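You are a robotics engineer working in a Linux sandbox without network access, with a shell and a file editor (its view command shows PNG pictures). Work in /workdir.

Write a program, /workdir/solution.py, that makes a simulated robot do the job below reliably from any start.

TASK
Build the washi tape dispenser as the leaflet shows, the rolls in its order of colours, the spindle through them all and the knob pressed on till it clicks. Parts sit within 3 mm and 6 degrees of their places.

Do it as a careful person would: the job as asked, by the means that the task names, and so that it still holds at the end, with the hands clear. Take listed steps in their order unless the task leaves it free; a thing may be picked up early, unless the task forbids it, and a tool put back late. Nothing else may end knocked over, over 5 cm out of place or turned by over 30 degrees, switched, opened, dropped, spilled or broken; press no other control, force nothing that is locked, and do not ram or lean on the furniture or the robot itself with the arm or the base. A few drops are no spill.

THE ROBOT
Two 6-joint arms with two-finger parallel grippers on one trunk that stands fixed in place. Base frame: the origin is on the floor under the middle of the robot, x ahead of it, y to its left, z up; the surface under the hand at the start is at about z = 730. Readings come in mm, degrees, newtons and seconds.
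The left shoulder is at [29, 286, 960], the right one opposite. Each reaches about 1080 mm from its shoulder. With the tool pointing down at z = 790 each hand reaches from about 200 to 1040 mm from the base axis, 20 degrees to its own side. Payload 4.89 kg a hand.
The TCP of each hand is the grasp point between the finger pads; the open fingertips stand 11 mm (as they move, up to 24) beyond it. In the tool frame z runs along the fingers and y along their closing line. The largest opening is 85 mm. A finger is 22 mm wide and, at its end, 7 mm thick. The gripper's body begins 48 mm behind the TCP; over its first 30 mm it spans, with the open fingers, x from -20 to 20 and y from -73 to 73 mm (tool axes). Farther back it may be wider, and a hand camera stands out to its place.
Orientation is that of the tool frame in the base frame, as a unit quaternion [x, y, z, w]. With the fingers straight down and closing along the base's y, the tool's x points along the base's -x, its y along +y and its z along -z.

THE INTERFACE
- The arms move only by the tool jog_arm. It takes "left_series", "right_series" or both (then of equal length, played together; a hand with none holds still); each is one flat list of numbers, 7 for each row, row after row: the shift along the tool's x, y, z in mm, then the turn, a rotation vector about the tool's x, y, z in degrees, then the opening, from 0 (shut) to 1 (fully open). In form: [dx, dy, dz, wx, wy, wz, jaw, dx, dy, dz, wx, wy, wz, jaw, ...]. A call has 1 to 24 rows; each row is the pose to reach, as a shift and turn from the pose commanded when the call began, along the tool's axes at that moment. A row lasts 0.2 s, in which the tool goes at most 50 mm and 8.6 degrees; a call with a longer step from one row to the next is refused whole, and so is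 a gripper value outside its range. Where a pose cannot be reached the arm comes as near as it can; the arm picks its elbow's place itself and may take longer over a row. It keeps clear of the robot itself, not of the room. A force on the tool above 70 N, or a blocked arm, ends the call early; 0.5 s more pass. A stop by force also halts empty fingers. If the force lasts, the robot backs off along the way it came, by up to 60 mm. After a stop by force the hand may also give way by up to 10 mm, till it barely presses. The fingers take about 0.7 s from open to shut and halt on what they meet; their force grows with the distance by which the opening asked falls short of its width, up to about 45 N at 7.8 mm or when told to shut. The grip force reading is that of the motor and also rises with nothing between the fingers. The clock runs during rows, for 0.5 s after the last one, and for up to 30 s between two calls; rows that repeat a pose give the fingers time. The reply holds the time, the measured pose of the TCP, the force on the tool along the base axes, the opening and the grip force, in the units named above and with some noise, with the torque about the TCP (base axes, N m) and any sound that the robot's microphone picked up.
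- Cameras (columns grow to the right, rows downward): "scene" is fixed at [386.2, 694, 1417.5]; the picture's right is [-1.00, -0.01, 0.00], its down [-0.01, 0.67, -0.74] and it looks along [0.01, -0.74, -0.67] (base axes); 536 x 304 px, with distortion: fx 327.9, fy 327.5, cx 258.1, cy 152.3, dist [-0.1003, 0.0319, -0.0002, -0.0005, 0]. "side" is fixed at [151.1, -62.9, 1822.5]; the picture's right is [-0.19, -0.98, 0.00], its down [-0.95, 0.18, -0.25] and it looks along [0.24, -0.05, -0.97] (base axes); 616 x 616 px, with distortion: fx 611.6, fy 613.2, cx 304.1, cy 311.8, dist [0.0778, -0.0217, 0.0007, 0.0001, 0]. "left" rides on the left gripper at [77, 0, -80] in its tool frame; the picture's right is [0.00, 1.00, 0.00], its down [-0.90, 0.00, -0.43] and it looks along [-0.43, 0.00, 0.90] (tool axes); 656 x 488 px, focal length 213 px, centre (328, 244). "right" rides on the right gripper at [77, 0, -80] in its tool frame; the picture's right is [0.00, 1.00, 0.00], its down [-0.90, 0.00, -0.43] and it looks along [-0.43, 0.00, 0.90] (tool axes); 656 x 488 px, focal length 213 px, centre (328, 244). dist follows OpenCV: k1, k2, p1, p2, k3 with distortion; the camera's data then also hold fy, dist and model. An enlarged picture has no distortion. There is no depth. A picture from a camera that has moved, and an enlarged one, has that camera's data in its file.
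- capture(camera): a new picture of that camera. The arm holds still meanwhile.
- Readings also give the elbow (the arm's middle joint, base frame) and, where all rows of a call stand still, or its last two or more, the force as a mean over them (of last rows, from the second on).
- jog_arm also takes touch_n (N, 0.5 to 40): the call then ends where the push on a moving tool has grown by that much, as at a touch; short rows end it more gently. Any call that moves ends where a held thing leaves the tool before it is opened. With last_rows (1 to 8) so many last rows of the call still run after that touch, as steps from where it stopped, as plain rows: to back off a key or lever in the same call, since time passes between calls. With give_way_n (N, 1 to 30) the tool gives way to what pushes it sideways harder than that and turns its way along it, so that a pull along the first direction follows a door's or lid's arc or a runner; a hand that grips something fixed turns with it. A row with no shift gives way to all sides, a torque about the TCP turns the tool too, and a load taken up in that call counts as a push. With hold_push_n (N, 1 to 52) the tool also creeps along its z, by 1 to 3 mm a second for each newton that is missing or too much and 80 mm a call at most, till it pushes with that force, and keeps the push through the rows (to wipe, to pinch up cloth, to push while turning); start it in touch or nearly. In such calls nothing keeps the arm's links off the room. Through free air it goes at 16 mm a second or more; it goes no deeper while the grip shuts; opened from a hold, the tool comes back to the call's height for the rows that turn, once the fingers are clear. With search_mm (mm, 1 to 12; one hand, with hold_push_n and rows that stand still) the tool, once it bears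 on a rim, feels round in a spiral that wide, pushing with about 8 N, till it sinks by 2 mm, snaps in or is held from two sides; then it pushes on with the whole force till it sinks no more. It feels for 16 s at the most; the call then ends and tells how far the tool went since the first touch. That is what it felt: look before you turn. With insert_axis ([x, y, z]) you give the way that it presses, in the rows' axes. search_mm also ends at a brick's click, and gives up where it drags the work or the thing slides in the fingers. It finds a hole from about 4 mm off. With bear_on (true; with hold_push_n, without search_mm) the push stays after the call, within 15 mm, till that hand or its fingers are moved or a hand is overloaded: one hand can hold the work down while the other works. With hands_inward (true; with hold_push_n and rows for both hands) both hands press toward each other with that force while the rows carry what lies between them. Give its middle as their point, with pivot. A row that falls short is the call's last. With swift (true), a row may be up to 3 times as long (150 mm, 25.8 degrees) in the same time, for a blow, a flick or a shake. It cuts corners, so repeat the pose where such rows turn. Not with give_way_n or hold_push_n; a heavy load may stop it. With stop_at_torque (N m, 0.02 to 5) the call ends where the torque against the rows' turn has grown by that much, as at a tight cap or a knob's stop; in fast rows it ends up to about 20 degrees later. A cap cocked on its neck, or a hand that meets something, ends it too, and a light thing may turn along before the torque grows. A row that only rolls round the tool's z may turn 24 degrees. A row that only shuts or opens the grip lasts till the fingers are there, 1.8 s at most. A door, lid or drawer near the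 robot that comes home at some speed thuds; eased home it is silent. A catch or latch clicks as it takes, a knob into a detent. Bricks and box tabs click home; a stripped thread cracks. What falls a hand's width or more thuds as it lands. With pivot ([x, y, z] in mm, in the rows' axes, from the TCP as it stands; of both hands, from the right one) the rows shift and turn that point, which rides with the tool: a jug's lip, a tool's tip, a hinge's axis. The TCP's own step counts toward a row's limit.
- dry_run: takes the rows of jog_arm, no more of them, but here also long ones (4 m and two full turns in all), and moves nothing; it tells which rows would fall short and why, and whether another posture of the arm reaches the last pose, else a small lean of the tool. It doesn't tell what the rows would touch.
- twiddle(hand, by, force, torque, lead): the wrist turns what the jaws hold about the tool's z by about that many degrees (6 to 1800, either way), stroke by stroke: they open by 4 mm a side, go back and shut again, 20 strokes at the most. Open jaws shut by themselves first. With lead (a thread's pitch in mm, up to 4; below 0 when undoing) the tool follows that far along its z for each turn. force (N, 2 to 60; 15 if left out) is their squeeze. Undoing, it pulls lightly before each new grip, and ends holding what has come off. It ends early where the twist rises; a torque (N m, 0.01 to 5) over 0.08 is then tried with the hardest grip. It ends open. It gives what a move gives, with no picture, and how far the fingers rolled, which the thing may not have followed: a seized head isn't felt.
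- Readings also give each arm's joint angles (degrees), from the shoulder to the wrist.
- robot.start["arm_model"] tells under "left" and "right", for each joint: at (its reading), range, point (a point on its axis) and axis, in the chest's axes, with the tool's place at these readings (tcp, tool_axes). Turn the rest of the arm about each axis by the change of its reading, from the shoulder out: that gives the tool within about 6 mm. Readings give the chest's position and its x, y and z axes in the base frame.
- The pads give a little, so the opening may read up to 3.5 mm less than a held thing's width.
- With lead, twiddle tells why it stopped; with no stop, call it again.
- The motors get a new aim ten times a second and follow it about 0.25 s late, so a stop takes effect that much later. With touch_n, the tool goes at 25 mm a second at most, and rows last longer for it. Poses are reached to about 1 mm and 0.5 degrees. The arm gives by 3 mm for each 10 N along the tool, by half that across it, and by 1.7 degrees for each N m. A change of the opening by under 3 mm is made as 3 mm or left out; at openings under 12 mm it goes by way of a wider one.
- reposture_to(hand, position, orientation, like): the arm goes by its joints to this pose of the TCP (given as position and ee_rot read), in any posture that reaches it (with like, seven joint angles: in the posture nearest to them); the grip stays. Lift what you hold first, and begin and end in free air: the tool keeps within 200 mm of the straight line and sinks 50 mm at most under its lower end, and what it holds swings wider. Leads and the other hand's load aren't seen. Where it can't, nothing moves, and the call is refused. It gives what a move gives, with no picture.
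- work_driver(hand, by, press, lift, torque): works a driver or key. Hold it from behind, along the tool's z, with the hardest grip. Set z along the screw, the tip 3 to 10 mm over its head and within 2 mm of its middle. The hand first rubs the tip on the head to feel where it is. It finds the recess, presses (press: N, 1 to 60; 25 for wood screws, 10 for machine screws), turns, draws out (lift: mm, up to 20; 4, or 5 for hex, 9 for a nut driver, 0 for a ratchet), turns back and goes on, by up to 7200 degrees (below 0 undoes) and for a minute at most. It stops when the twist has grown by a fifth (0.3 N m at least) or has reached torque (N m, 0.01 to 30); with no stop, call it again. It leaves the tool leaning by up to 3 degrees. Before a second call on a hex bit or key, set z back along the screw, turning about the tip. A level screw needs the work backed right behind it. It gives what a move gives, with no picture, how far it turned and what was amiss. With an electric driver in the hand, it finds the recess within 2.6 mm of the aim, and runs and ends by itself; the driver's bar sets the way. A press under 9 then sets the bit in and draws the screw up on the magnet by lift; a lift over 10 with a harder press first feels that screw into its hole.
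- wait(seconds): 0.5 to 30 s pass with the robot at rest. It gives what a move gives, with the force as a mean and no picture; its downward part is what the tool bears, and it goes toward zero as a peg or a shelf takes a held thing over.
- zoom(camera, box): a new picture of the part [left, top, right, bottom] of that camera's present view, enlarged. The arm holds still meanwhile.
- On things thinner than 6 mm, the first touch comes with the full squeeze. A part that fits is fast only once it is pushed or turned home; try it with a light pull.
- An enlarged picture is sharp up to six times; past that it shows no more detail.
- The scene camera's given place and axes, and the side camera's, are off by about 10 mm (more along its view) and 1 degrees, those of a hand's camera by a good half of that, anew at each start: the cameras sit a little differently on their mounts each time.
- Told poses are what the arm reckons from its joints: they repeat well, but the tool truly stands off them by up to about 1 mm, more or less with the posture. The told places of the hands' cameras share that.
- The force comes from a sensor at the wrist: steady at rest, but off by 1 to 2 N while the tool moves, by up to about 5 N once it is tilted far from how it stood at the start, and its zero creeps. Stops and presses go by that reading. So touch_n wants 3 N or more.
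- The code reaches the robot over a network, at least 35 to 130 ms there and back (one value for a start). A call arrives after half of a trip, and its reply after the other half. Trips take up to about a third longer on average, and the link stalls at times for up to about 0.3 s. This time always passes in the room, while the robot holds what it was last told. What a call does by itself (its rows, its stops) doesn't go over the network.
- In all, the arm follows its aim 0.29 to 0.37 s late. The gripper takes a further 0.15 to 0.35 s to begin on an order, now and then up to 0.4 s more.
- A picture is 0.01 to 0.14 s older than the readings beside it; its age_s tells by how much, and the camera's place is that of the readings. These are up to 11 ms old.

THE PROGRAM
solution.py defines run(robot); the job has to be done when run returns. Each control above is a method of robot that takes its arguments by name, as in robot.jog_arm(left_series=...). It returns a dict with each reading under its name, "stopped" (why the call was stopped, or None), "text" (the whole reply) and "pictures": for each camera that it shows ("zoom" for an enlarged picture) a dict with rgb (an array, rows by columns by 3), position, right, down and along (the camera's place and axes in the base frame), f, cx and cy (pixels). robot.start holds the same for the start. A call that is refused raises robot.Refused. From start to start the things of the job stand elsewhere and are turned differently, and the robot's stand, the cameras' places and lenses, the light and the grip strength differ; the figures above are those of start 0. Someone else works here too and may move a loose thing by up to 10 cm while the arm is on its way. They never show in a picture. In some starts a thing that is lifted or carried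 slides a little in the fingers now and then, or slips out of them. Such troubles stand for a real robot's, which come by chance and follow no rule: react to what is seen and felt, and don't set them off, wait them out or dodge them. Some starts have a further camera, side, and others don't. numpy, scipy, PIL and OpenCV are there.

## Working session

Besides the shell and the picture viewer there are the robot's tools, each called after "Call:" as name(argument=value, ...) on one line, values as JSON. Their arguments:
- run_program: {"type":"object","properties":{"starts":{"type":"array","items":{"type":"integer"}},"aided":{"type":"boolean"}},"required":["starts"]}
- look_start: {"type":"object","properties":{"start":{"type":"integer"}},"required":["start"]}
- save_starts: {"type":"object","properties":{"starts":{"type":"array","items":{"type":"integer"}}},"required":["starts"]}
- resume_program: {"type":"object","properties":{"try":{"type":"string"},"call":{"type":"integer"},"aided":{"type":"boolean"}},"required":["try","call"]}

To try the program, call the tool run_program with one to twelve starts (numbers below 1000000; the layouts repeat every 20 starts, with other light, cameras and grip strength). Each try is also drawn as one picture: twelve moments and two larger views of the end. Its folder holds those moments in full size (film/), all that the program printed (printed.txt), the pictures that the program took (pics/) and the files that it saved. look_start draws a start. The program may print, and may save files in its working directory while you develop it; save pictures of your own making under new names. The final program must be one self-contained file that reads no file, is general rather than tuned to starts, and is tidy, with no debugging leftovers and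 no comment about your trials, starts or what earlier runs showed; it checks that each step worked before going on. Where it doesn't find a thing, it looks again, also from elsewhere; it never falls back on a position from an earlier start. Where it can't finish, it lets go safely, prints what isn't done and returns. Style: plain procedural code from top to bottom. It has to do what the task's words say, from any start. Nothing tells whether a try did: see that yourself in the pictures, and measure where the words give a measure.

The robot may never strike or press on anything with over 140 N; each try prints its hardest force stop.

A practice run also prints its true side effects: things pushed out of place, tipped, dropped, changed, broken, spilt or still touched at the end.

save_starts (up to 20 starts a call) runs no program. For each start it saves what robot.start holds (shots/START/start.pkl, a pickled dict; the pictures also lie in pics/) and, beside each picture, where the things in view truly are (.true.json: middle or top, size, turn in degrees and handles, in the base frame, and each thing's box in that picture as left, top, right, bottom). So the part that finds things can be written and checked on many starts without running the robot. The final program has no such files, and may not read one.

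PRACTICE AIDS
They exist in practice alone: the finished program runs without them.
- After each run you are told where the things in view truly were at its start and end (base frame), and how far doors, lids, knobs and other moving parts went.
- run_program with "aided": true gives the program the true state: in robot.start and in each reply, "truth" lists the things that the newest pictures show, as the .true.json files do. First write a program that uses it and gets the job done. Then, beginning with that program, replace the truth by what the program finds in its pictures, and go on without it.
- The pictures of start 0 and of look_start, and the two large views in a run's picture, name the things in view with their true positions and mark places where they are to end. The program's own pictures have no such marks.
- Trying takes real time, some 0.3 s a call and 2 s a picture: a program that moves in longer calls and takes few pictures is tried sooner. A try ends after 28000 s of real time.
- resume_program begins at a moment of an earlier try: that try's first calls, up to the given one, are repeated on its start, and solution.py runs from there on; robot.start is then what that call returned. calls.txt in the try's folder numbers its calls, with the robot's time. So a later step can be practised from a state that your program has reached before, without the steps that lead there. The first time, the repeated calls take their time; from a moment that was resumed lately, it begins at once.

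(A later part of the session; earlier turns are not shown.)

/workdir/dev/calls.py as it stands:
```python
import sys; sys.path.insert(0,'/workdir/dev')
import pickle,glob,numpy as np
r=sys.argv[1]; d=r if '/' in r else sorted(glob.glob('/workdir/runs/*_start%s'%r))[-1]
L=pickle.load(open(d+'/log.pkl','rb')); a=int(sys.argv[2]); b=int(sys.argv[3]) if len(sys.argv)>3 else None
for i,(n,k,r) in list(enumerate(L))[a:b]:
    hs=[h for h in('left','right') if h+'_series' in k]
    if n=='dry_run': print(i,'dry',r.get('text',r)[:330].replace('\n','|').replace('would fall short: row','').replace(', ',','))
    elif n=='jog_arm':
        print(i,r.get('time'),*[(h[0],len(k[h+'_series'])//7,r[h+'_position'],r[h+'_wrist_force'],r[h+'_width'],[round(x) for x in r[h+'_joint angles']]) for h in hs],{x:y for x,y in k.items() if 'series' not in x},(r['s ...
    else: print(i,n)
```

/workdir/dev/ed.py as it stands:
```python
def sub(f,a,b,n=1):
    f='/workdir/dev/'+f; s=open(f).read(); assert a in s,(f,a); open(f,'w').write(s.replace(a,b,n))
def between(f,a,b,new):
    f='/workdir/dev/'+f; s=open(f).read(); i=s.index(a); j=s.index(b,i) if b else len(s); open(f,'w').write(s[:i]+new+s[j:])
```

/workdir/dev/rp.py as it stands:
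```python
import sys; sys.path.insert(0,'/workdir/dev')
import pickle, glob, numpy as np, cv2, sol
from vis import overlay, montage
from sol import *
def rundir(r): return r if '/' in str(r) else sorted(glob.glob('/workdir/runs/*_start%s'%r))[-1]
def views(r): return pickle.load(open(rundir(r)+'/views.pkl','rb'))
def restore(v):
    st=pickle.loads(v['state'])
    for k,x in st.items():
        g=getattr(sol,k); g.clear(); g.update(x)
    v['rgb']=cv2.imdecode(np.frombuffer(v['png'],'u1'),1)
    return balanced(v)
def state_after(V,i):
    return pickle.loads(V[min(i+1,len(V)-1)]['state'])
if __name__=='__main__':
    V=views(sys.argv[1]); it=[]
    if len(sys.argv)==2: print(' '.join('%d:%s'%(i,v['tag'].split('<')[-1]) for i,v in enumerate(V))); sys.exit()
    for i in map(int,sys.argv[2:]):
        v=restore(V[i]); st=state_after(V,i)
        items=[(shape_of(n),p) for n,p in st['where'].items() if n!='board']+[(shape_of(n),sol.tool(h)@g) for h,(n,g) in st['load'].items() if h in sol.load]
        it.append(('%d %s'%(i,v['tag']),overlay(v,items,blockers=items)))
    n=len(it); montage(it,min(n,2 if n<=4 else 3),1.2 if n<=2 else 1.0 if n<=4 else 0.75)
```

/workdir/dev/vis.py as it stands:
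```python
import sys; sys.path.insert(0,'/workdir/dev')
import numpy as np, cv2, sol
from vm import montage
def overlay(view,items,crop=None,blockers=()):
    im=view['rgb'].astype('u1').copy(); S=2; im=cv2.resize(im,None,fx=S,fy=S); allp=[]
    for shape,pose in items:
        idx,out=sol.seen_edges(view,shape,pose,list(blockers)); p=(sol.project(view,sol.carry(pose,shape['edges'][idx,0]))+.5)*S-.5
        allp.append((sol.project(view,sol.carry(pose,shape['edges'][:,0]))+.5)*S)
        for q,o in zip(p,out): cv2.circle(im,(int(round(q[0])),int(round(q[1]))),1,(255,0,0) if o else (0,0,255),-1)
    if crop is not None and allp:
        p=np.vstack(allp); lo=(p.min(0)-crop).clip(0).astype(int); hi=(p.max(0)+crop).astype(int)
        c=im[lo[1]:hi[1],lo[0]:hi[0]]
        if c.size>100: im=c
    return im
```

```bash
cd /workdir
tail -18 runs/014_start0/trace.txt | cut -c1-200; echo ------; sed -n '16,$p' runs/014_start3/trace.txt | cut -c1-150
```

```text
  confirm right cheek 0.89 [370.7 100.2 771.1] tilt 0 [0.7 0.2 5.1] t119 v18 c78
  hover right cheek 0.95 [370.7 100.1 771.1] tilt 0 [0.7 0.1 5.1] t123 v19 c81
  took right cheek left 8.1 [ 0.2  0.1  0.5 -0.  -0.2 -0.1]
   >> call 88 ['stopped in row 7 (left hand): the held thing left the tool; the commanded pose is now the measured one']
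132 s: the right cheek slipped out of the fingers
  confirm right cheek 0.00 [369.7  -8.3 738. ] tilt 0 [  4.7  34.7 -36. ] t134 v20 c91
  confirm right cheek 0.88 [411.7  48.3 742.5] tilt 90 [5.7 1.3 0.5] t139 v22 c97
139 s: no hand can get at the right cheek
  confirm right cheek 0.89 [411.6  48.2 742.7] tilt 90 [5.6 1.2 0.7] t140 v23 c100
140 s: no hand can get at the right cheek
  confirm right cheek 0.89 [411.6  48.2 742.8] tilt 90 [5.6 1.2 0.8] t141 v24 c103
141 s: no hand can get at the right cheek
  confirm right cheek 0.89 [411.6  48.2 742.8] tilt 90 [5.6 1.2 0.8] t143 v25 c106
143 s: no hand can get at the right cheek
  confirm right cheek 0.89 [411.6  48.2 742.9] tilt 90 [5.6 1.2 0.9] t144 v26 c109
144 s: no hand can get at the right cheek
not done from here on: right cheek
end 146.9
------
  confirm left cheek 0.78 [290.7  50.  771. ] tilt 0 [ 0.7 -0.   5. ] t86 v13 c50
  hover left cheek 0.97 [290.6  50.  771. ] tilt 0 [ 0.6 -0.   5. ] t89 v14 c53
  took left cheek left 8.0 [ 0.3  0.5  0.4 -0.2  0.2 -0. ]
  held left cheek 0.89 [0.  0.1 0.1] [ 0.1  0.7 28.3] [ 0.4  0.6 28.9]
  base [ 0.1  0.4  0.3 -0.  -0.  -0.1] 0.77
  lower left cheek [-0.1 -0.1  0.8] [0.  0.1 0.8]
  confirm left cheek 0.94 [365.9 -93.  779.5] tilt 0 [ 0.9 -0.   5.5] t114 v16 c73
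  seated? left cheek [-0.1 -0.2  0.8] [ 0.1 -0.   0.1]
  confirm right cheek 0.13 [ 527.  -299.4  771.8] tilt 0 [ 162.  -206.4   -2.2] t117 v17 c76
  confirm right cheek 0.79 [370.7  50.7 770.9] tilt 0 [0.7 0.7 4.9] t124 v19 c82
  hover right cheek 0.97 [370.8  50.7 770.8] tilt 0 [0.8 0.7 4.8] t127 v20 c85
  took right cheek left 8.0 [ 0.8 -0.6  0.2 -0.1 -0.1  0.2]
  held right cheek 0.81 [ 0.1  0.4 -0.1] [ 1.2  0.  27.7] [ 0.7 -0.6 28.7]
  base [ 0.1  0.2  0.4 -0.  -0.   0.1] 0.74
  lower right cheek [-0.3 -0.7  9.4] [-0.5 -0.3  0.6]
  held right cheek 0.83 [ 0.   0.1 -0.3] [ 1.1 -0.  27.8] [ 1.2  0.  27.7]
   >> call 102 ['the left tool went since the first touch: [-0.1, -0.1, -8.4]', 'stopped in row 2 (left hand): it sank and bears again, or is held fro
  searched right cheek [-0.3 -1.   0.9] [-0.3 -0.2  1. ]
  confirm right cheek 0.79 [ 366.  -246.4  779.2] tilt 0 [1.  0.6 5.2] t156 v23 c107
  seated? right cheek [-0.2 -0.3  0.3] [-0.1 -0.1  0.2]
  confirm pink 0.84 [ 232.6 -513.7  746. ] tilt 1 [ 0.6 -0.7  1. ] t163 v24 c112
  hover pink 0.83 [ 232.8 -513.5  746.1] tilt 1 [ 0.8 -0.5  1.1] t166 v25 c115
  took pink right 42.2 [ 0.2 -0.2 -0.3 -0.1  0.  -0. ]
  held pink 0.90 [ 0.  -0.9  0. ] [-0.4 -0.6 21.2] [ 0.2 -0.1 20.2]
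  meet [0.  0.1 0.9] 0.6
  held pink 0.79 [-0.   0.9 -0. ] [ 0.8  0.  15.4] [ 2.3 -0.1 13.5]
  base [ 0.1 -0.3  0.3 -0.  -0.   0.2] 0.66
  lower pink [ 0.1 -0.5 -1.4] [ 0.2 -0.1  0.7]
  confirm pink 0.53 [ 365.8 -112.5  777.4] tilt 90 [ 0.8 -0.5 -1.6] t215 v29 c151
  seated? pink [ 0.   0.2 -1.3] [ 0.1 -0.2 -0. ]
  confirm orange 0.94 [229.  -31.2 746.1] tilt 0 [ 0.  -0.2  1.1] t223 v30 c156
  hover orange 0.91 [229.1 -31.2 745.8] tilt 0 [ 0.1 -0.2  0.8] t226 v31 c159
  took orange right 41.4 [-1.6 -3.3  2.9  0.5  0.2  0.3]
  held orange 0.78 [-0.   0.1  0. ] [-2.2 -1.1 19.5] [-1.5 -3.4 19.4]
  meet [0.6 0.7 0.9] 0.8
  held orange 0.86 [-0.  1.  0.] [ 0.4 -0.4 14.5] [ 1.7  0.1 13.4]
  base [-0.1 -0.2  0.3 -0.  -0.   0.2] 0.67
  lower orange [ 0.2 -0.9 -1.2] [0.1 0.  0.5]
  confirm orange 0.73 [ 366.1 -131.9  777.6] tilt 90 [ 1.1  0.1 -1.4] t278 v35 c196
  seated? orange [ 0.4 -0.  -1.2] [-0. -0.  0.]
  confirm yellow 0.93 [ 522.3 -324.1  746. ] tilt 0 [ 0.3 -0.1  1. ] t284 v36 c201
  hover yellow 0.91 [ 522.3 -324.   745.9] tilt 0 [0.3 0.  0.9] t286 v37 c204
  took yellow right 41.0 [ 0.2 -2.1  1.2  0.4 -0.2  0.1]
  held yellow 0.88 [ 0.1 -0.5 -0. ] [-1.1 -0.6 17.8] [ 0.2 -2.3 17.7]
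  meet [-0.3  0.5  0.5] 0.8
  held yellow 0.86 [0.  1.1 0. ] [ 0.7  0.  14.8] [ 2.1  0.3 13.6]
  base [ 0.1 -0.6  0.4  0.  -0.   0.2] 0.70
  lower yellow [-0.  -1.   6.5] [-0.1 -0.1  0.6]
  held yellow 0.67 [-0.  -0.4 -0. ] [ 0.1 -0.1 15.2] [ 0.7  0.  14.8]
   >> call 237 ['the left tool went since the first touch: [-0.4, 0.7, -11.2]']
  searched yellow [-0.4 -0.1 -4.8] [-5.4  3.1  8.3]
  confirm yellow 0.72 [ 366.1 -147.8  773.8] tilt 74 [  1.1  -0.8 -10.2] t352 v42 c242
  seated? yellow [ 0.2  3.5 -5.1] [-16.2  -2.   -0. ]
  hover yellow 0.67 [ 365.6 -146.5  783.7] tilt 74 [ 0.6  0.5 -0.3] t356 v43 c245
  took yellow left 41.0 [ 0.4 -1.5 -2.9  0.1  0.1 -0.5]
  held yellow 0.85 [-0.  -0.2  0.3] [ 1.5  0.  11. ] [ 2.4 -1.5 10.6]
  base [ 0.8 -0.9  0.4 -0.  -0.   0. ] 0.76
  lower yellow [-0.  -0.3 -0.5] [-0.7 -0.2  0.3]
  confirm yellow 0.78 [ 366.5 -152.3  778.9] tilt 86 [ 0.5 -1.3 -0.1] t383 v45 c265
  seated? yellow [-0.2 -0.8  0.1] [-4.1 -0.8 -0. ]
  confirm green 0.97 [ 308.3 -358.   746.3] tilt 0 [0.3 0.  1.3] t389 v46 c270
  hover green 0.92 [ 308.3 -357.9  746.2] tilt 0 [0.3 0.1 1.2] t392 v47 c273
  took green right 41.4 [ 0.5 -1.2  0.8 -0.1  0.2 -0.2]
  held green 0.85 [ 0.  -0.7  0. ] [-0.4 -0.7 19.8] [ 0.5 -1.1 19. ]
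  meet [0.2 0.1 0.9] 0.7
  held green 0.84 [0.  0.8 0.1] [ 1.8 -0.1 15.5] [ 2.6 -0.3 14.4]
  base [ 0.5 -0.9  0.5 -0.  -0.  -0. ] 0.87
  lower green [ 0.3 -0.  -0.8] [-0.6 -0.2  0.1]
  confirm green 0.57 [ 367.1 -170.4  778.2] tilt 90 [ 1.1 -0.4 -0.8] t440 v51 c309
  seated? green [ 0.7  0.3 -0.8] [ 0.4 -0.1 -0. ]
  confirm teal 0.87 [ 318.8 -581.3  742.1] tilt 12 [ 0.8 -0.3 -0.9] t446 v52 c314
  hover teal 0.00 [ 318.6 -581.1  743.1] tilt 14 [34.6 46.9  6.1] t450 v53 c317
450 s: the teal is no longer where it was
  confirm teal 0.00 [ 318.9 -581.4  743.1] tilt 14 [54.9 71.6  6.1] t453 v54 c320
  confirm teal 0.14 [ 488.2 -671.1  735.6] tilt 18 [224.2 -18.1  -1.4] t463 v56 c327
  confirm teal 0.00 [ 265.3 -654.2  737.5] tilt 16 [ 1.3 -1.2  0.5] t469 v58 c333
  confirm teal 0.90 [ 264.7 -653.2  738.4] tilt 1 [ 0.7 -0.2  1.4] t476 v60 c339
  hover teal 0.84 [ 264.8 -653.3  737.2] tilt 1 [ 0.8 -0.3  0.2] t478 v61 c342
  took teal right 41.0 [-1.6 -0.1 -0.7  0.3  0.1 -0.3]
  held teal 0.89 [0.  0.2 0. ] [-2.2 -0.4 16. ] [-1.6 -0.2 15.8]
  meet [-0.5  0.2  0.8] 0.7
   >> call 365 ['stopped in row 4 (left hand): the held thing left the tool; the commanded pose is now the measured one']
511 s: the teal slipped out of the fingers
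  confirm teal 0.00 [ 393.1 -240.5  738. ] tilt 0 [-53.9  88.5  -7. ] t518 v64 c370
  confirm teal 0.90 [ 447.7 -329.6  746.8] tilt 2 [ 0.7 -0.6  1.8] t523 v66 c376
  hover teal 0.86 [ 447.6 -329.7  746.3] tilt 0 [ 0.6 -0.7  1.3] t525 v67 c379
  took teal right 41.0 [ 0.2 -0.6  0.3  0.   0.4 -0.3]
  held teal 0.86 [-0.  -0.2  0. ] [-0.9 -0.5 18.2] [ 0.3 -0.6 16.8]
  meet [-0.2 -0.1  0.7] 0.7
  held teal 0.88 [-0.   1.3  0. ] [ 0.9 -0.1 14.9] [ 2.  -0.  13.4]
  base [ 0.4 -0.7  0.3  0.  -0.  -0. ] 0.84
  lower teal [ 0.3 -0.4 -0.7] [-0.1 -0.1  0.4]
  confirm teal 0.88 [ 366.6 -190.   779.8] tilt 89 [ 0.6 -0.   0.8] t576 v71 c415
  seated? teal [ 0.2 -0.5  1. ] [-0.5 -1.  -0. ]
  confirm blue 0.96 [ 425.4 -496.3  746. ] tilt 0 [ 0.4 -0.3  1. ] t581 v72 c420
  hover blue 0.89 [ 425.5 -496.2  745.6] tilt 0 [ 0.5 -0.2  0.6] t584 v73 c423
  took blue right 41.4 [-0.9  0.4  1.1 -0.2  0.1 -0.2]
  held blue 0.89 [-0.  -0.3  0. ] [-1.8 -0.5 18.2] [-0.9  0.4 17.6]
  meet [-0.2  0.1  0.8] 0.8
  held blue 0.89 [-0.  1.  0.] [ 0.3  0.1 15.3] [ 1.9  0.2 13.3]
  base [ 0.7 -0.9  0.3 -0.   0.  -0. ] 0.84
  lower blue [ 0.1 -0.7 -1.5] [-0.5 -0.3  0.6]
  confirm blue 0.87 [ 366.7 -209.3  779. ] tilt 89 [ 0.7 -0.3 -0. ] t634 v77 c459
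  seated? blue [ 0.1 -0.4  0.1] [-1.4  0.1  0. ]
  confirm purple 0.89 [ 255.3 -228.1  746.2] tilt 0 [ 0.3 -0.1  1.2] t640 v78 c464
  hover purple 0.93 [ 255.3 -228.   746.1] tilt 0 [0.3 0.  1.1] t643 v79 c467
  took purple right 41.4 [-0.4  0.8  0.2 -0.3 -0.1  0.3]
  held purple 0.87 [-0.  -0.6 -0. ] [-1.4 -0.4 19.5] [-0.5  0.9 18.3]
  meet [ 0.  -0.4  0.9] 0.8
  held purple 0.85 [0.  0.8 0. ] [ 0.3 -0.1 15.4] [ 1.5  0.  13.7]
  base [ 0.2 -1.5  0.3 -0.   0.  -0. ] 0.82
  lower purple [0.5 0.4 6.3] [0.  0.5 0. ]
  held purple 0.62 [-0.  0. -0.] [-0.1 -0.3 15.3] [ 0.3 -0.1 15.4]
   >> call 498 ['the left tool went since the first touch: [1.7, -2.6, -7.2]', 'stopped in row 2 (left hand): it sank and bears again, or is held from
  searched purple [ 2.6 -2.7 -1.7] [-0.1 -0.1  0.5]
  confirm purple 0.74 [ 369.  -231.8  783.6] tilt 113 [1.  0.2 0.6] t700 v84 c503
  seated? purple [ 2.7 -3.3  4.8] [20.1 10.5  0. ]
  hover purple 0.84 [ 369.3 -231.7  782.2] tilt 113 [ 1.3  0.3 -0.8] t706 v85 c506
  took purple left 43.3 [-2.1 -5.6  1.6  1.2 -0.3  0.6]
  held purple 0.31 [0.1 2.3 0. ] [-1.4 -5.6 19.5] [-2.2 -5.9 18.1]
  meet [-4.3 -0.6 -0.5] 1.0
  held purple 0.77 [-0.   0.5  0. ] [ 0.  -0.  20.5] [ 2.2 -0.2 15. ]
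  base [-0.5 -0.9  0.1 -0.  -0.  -0.1] 0.67
  lower purple [ 0.1 -0.2  8.7] [ 0.4 -0.1  0.9]
746 s: the purple cannot be made out in the fingers
  held purple 0.86 [-0.   0.4  0. ] [-1.4  0.  22.3] [ 0.  -0.  20.5]
  base [-0.7 -0.4  0.2 -0.  -0.  -0.1] 0.61
  lower purple [-0.3  0.5  6.6] [ 0.5 -0.4  0.7]
756 s: the purple cannot be made out in the fingers
  held purple 0.86 [-0.   0.2  0. ] [-1.8  0.1 22.7] [-1.4  0.  22.3]
  base [-0.6 -0.4  0.2 -0.  -0.  -0. ] 0.64
  lower purple [-0.4 -0.2 -1.8] [ 0.1 -0.2  1. ]
  confirm purple 0.71 [ 365.8 -228.4  779.9] tilt 89 [ 0.8 -0.4  0.9] t780 v93 c559
  seated? purple [ 0.4 -0.9  1.2] [-1.   0.6  0. ]
  confirm spindle 0.73 [ 495.5 -167.   755.1] tilt 88 [ 0.5 -1.  -0.9] t788 v94 c564
  hover spindle 0.71 [ 495.6 -167.   754.8] tilt 89 [ 0.6 -1.  -1.2] t794 v95 c568
803 s: the fingers did not get hold of the spindle
  confirm spindle 0.75 [ 495.3 -167.1  756.5] tilt 89 [ 0.3 -1.1  0.5] t805 v96 c577
  hover spindle 0.72 [ 495.4 -166.7  755.7] tilt 90 [ 0.4 -0.7 -0.3] t808 v97 c580
817 s: the fingers did not get hold of the spindle
  confirm spindle 0.74 [ 495.3 -166.3  755.8] tilt 90 [ 0.3 -0.3 -0.2] t819 v98 c589
  hover spindle 0.73 [ 495.4 -166.2  755.7] tilt 90 [ 0.4 -0.2 -0.3] t821 v99 c592
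830 s: the fingers did not get hold of the spindle
  confirm spindle 0.73 [ 495.4 -166.3  755.7] tilt 90 [ 0.4 -0.3 -0.3] t832 v100 c601
  hover spindle 0.75 [ 495.4 -166.4  755.5] tilt 90 [ 0.4 -0.4 -0.5] t834 v101 c604
843 s: the fingers did not get hold of the spindle
  confirm spindle 0.74 [ 495.2 -166.2  755.8] tilt 89 [ 0.2 -0.2 -0.2] t845 v102 c613
  hover spindle 0.71 [ 495.3 -166.1  755. ] tilt 90 [ 0.3 -0.1 -1. ] t847 v103 c616
  took spindle right 23.6 [-0.6  5.2  1.3 -0.9 -0.  -0.4]
857 s: the spindle cannot be made out in the fingers
859 s: the spindle cannot be made out in the fingers
not done from here on: spindle
end 863.6
```

View /workdir/runs/014_start3/film.png

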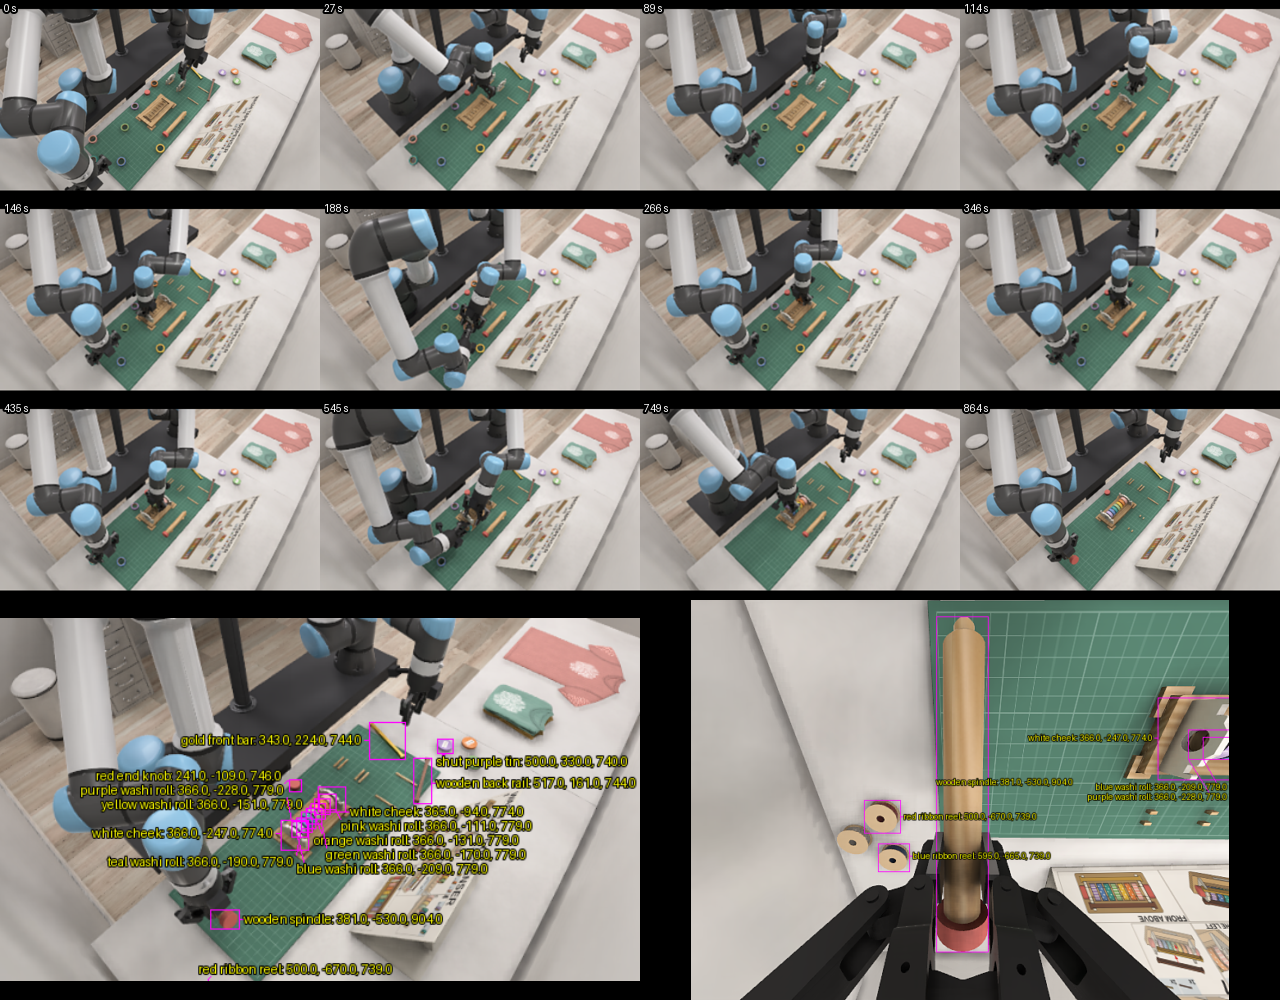

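```bash
cd /workdir && python3 dev/calls.py 3 566 577 | cut -c1-220; python3 dev/calls.py 3 614 626 | cut -c1-220; python3 dev/rp.py 3 94 103 104 89
```

```text
566 793.0 ('r', 20, [495.5, -227.9, 879.7], [1.3, 0.8, 0.8], 38.0, [-4, 6, 0, 128, 133, 68, 85]) {} 
567 794.3 ('r', 3, [495.9, -227.6, 808.0], [1.3, 0.3, 1.0], 38.0, [-4, 16, 0, 132, 146, 68, 85]) {} 
568 zoom
569 dry every row is in reach
570 795.8 ('r', 1, [495.8, -227.5, 807.5], [1.4, 0.0, 0.8], 38.0, [-4, 16, 0, 132, 147, 69, 86]) {} 
571 798.9 ('r', 12, [495.7, -210.1, 765.8], [1.3, 0.3, 0.8], 38.0, [-2, 24, 0, 132, 155, 69, 88]) {'touch_n': 5} 
572 800.2 ('r', 1, [495.0, -210.0, 765.6], [-2.0, -0.3, 0.9], 28.1, [-2, 24, 0, 132, 155, 69, 88]) {} 
573 801.9 ('r', 1, [495.0, -210.0, 765.6], [1.3, 0.6, 0.6], 37.6, [-2, 24, 0, 132, 155, 69, 88]) {} 
574 803.2 ('r', 3, [495.8, -227.4, 807.4], [1.5, 0.4, 0.1], 37.6, [-4, 16, 0, 132, 147, 69, 86]) {} 
575 dry every row is in reach
576 805.2 ('r', 6, [495.8, -213.2, 875.8], [0.2, -0.4, 0.3], 37.6, [9, 10, 0, 122, 132, 90, 100]) {} 
614 dry every row is in reach
615 847.3 ('r', 7, [480.9, -227.1, 811.4], [1.1, -0.1, 0.6], 37.6, [-4, 15, 0, 143, 172, 68, 86]) {} 
616 zoom
617 dry every row is in reach
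618 848.7 ('r', 1, [480.3, -226.3, 811.1], [1.4, -0.1, 0.6], 37.6, [-4, 15, 0, 143, 172, 69, 86]) {} 
619 851.8 ('r', 12, [491.9, -211.2, 770.3], [1.1, -0.2, 0.8], 37.6, [-1, 25, 0, 141, 181, 70, 89]) {'touch_n': 5} 
620 853.3 ('r', 1, [486.1, -211.3, 769.4], [-13.6, -1.0, 1.2], 23.6, [-1, 24, 0, 141, 179, 70, 89]) {} 
621 854.6 ('r', 3, [491.9, -210.8, 800.0], [1.2, -0.2, -0.2], 23.6, [-1, 19, 0, 141, 174, 70, 89]) {} 
622 dry every row is in reach
623 857.4 ('r', 10, [359.7, -403.0, 809.0], [1.1, 0.2, 0.3], 23.6, [-38, -6, 0, 152, 133, 74, 50]) {} 
624 zoom
625 dry every row is in reach
```

View /tmp/a.png

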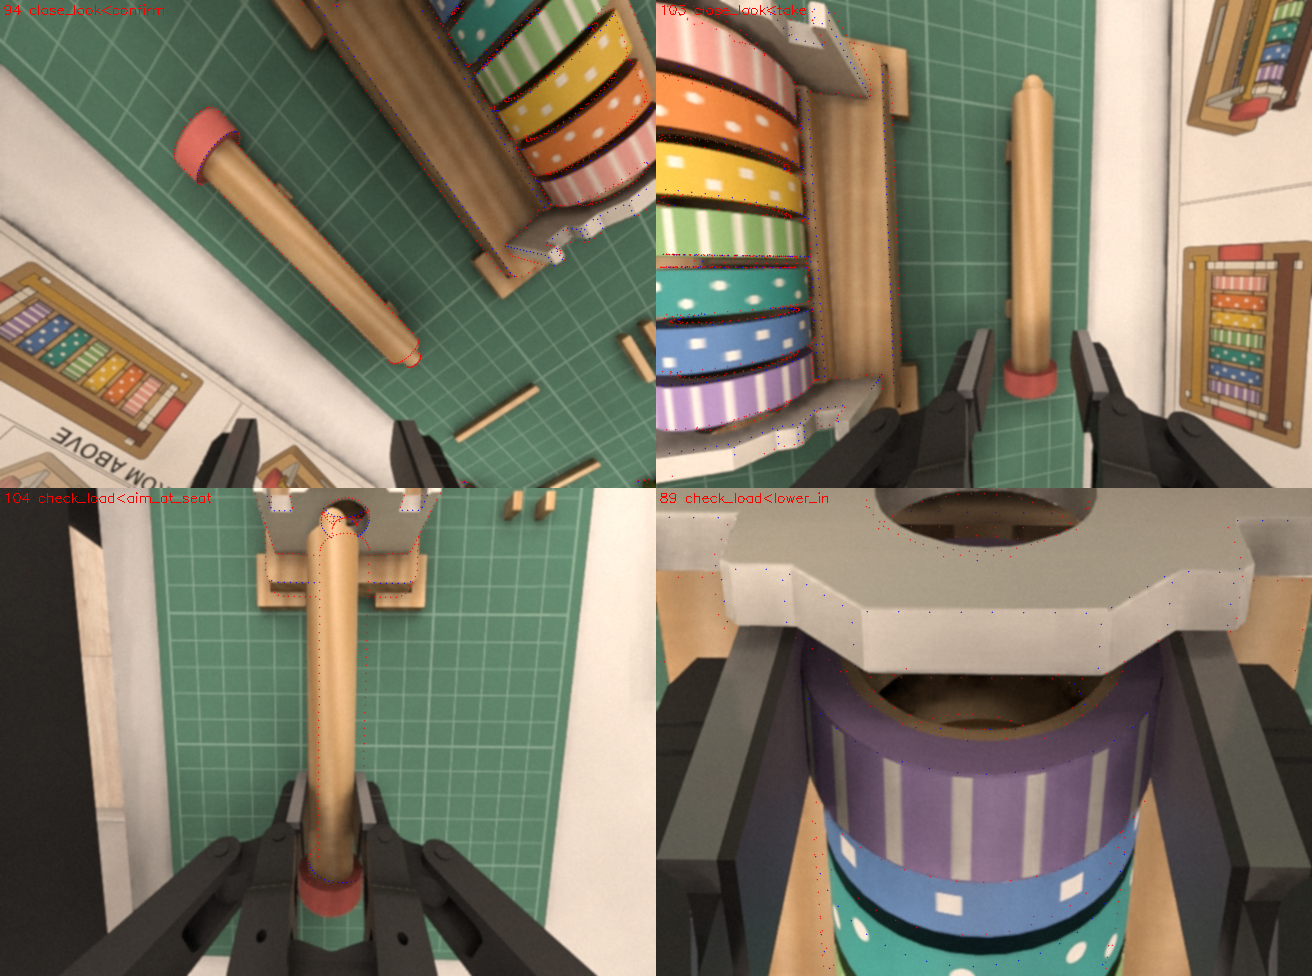

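```bash
cd /workdir; ls dev runs | head -100
```

```text
dev:
build.py
cal0.pkl
cal0.py
cal1.pkl
cal1.py
calls.py
data1.pkl
dbg.py
ed.py
explore_lib.py
gt1.pkl
lib2.py
m2.py
meas.py
mont.py
p1_shapes.py
p2_motion.py
p3_camera.py
p4_fit.py
p5_board.py
p6_find.py
p7_grip.py
p8_build.py
rp.py
sol.py
t1.py
t10.py
t11.py
t12.py
t13.py
t2.py
t3.py
t4.py
t5.py
t6.py
t7.py
t8.py
t9.py
truth.py
vis.py
vm.py
x_survey.py

runs:
002_start0
003_start0
004_start0
005_start0
006_start0
007_start0
008_start0
009_start0
010_start0
010_start1
011_start1
011_start13
011_start16
011_start18
011_start2
011_start3
011_start5
011_start7
011_start8
012_start0
013_start0
013_start3
014_start0
014_start3
```

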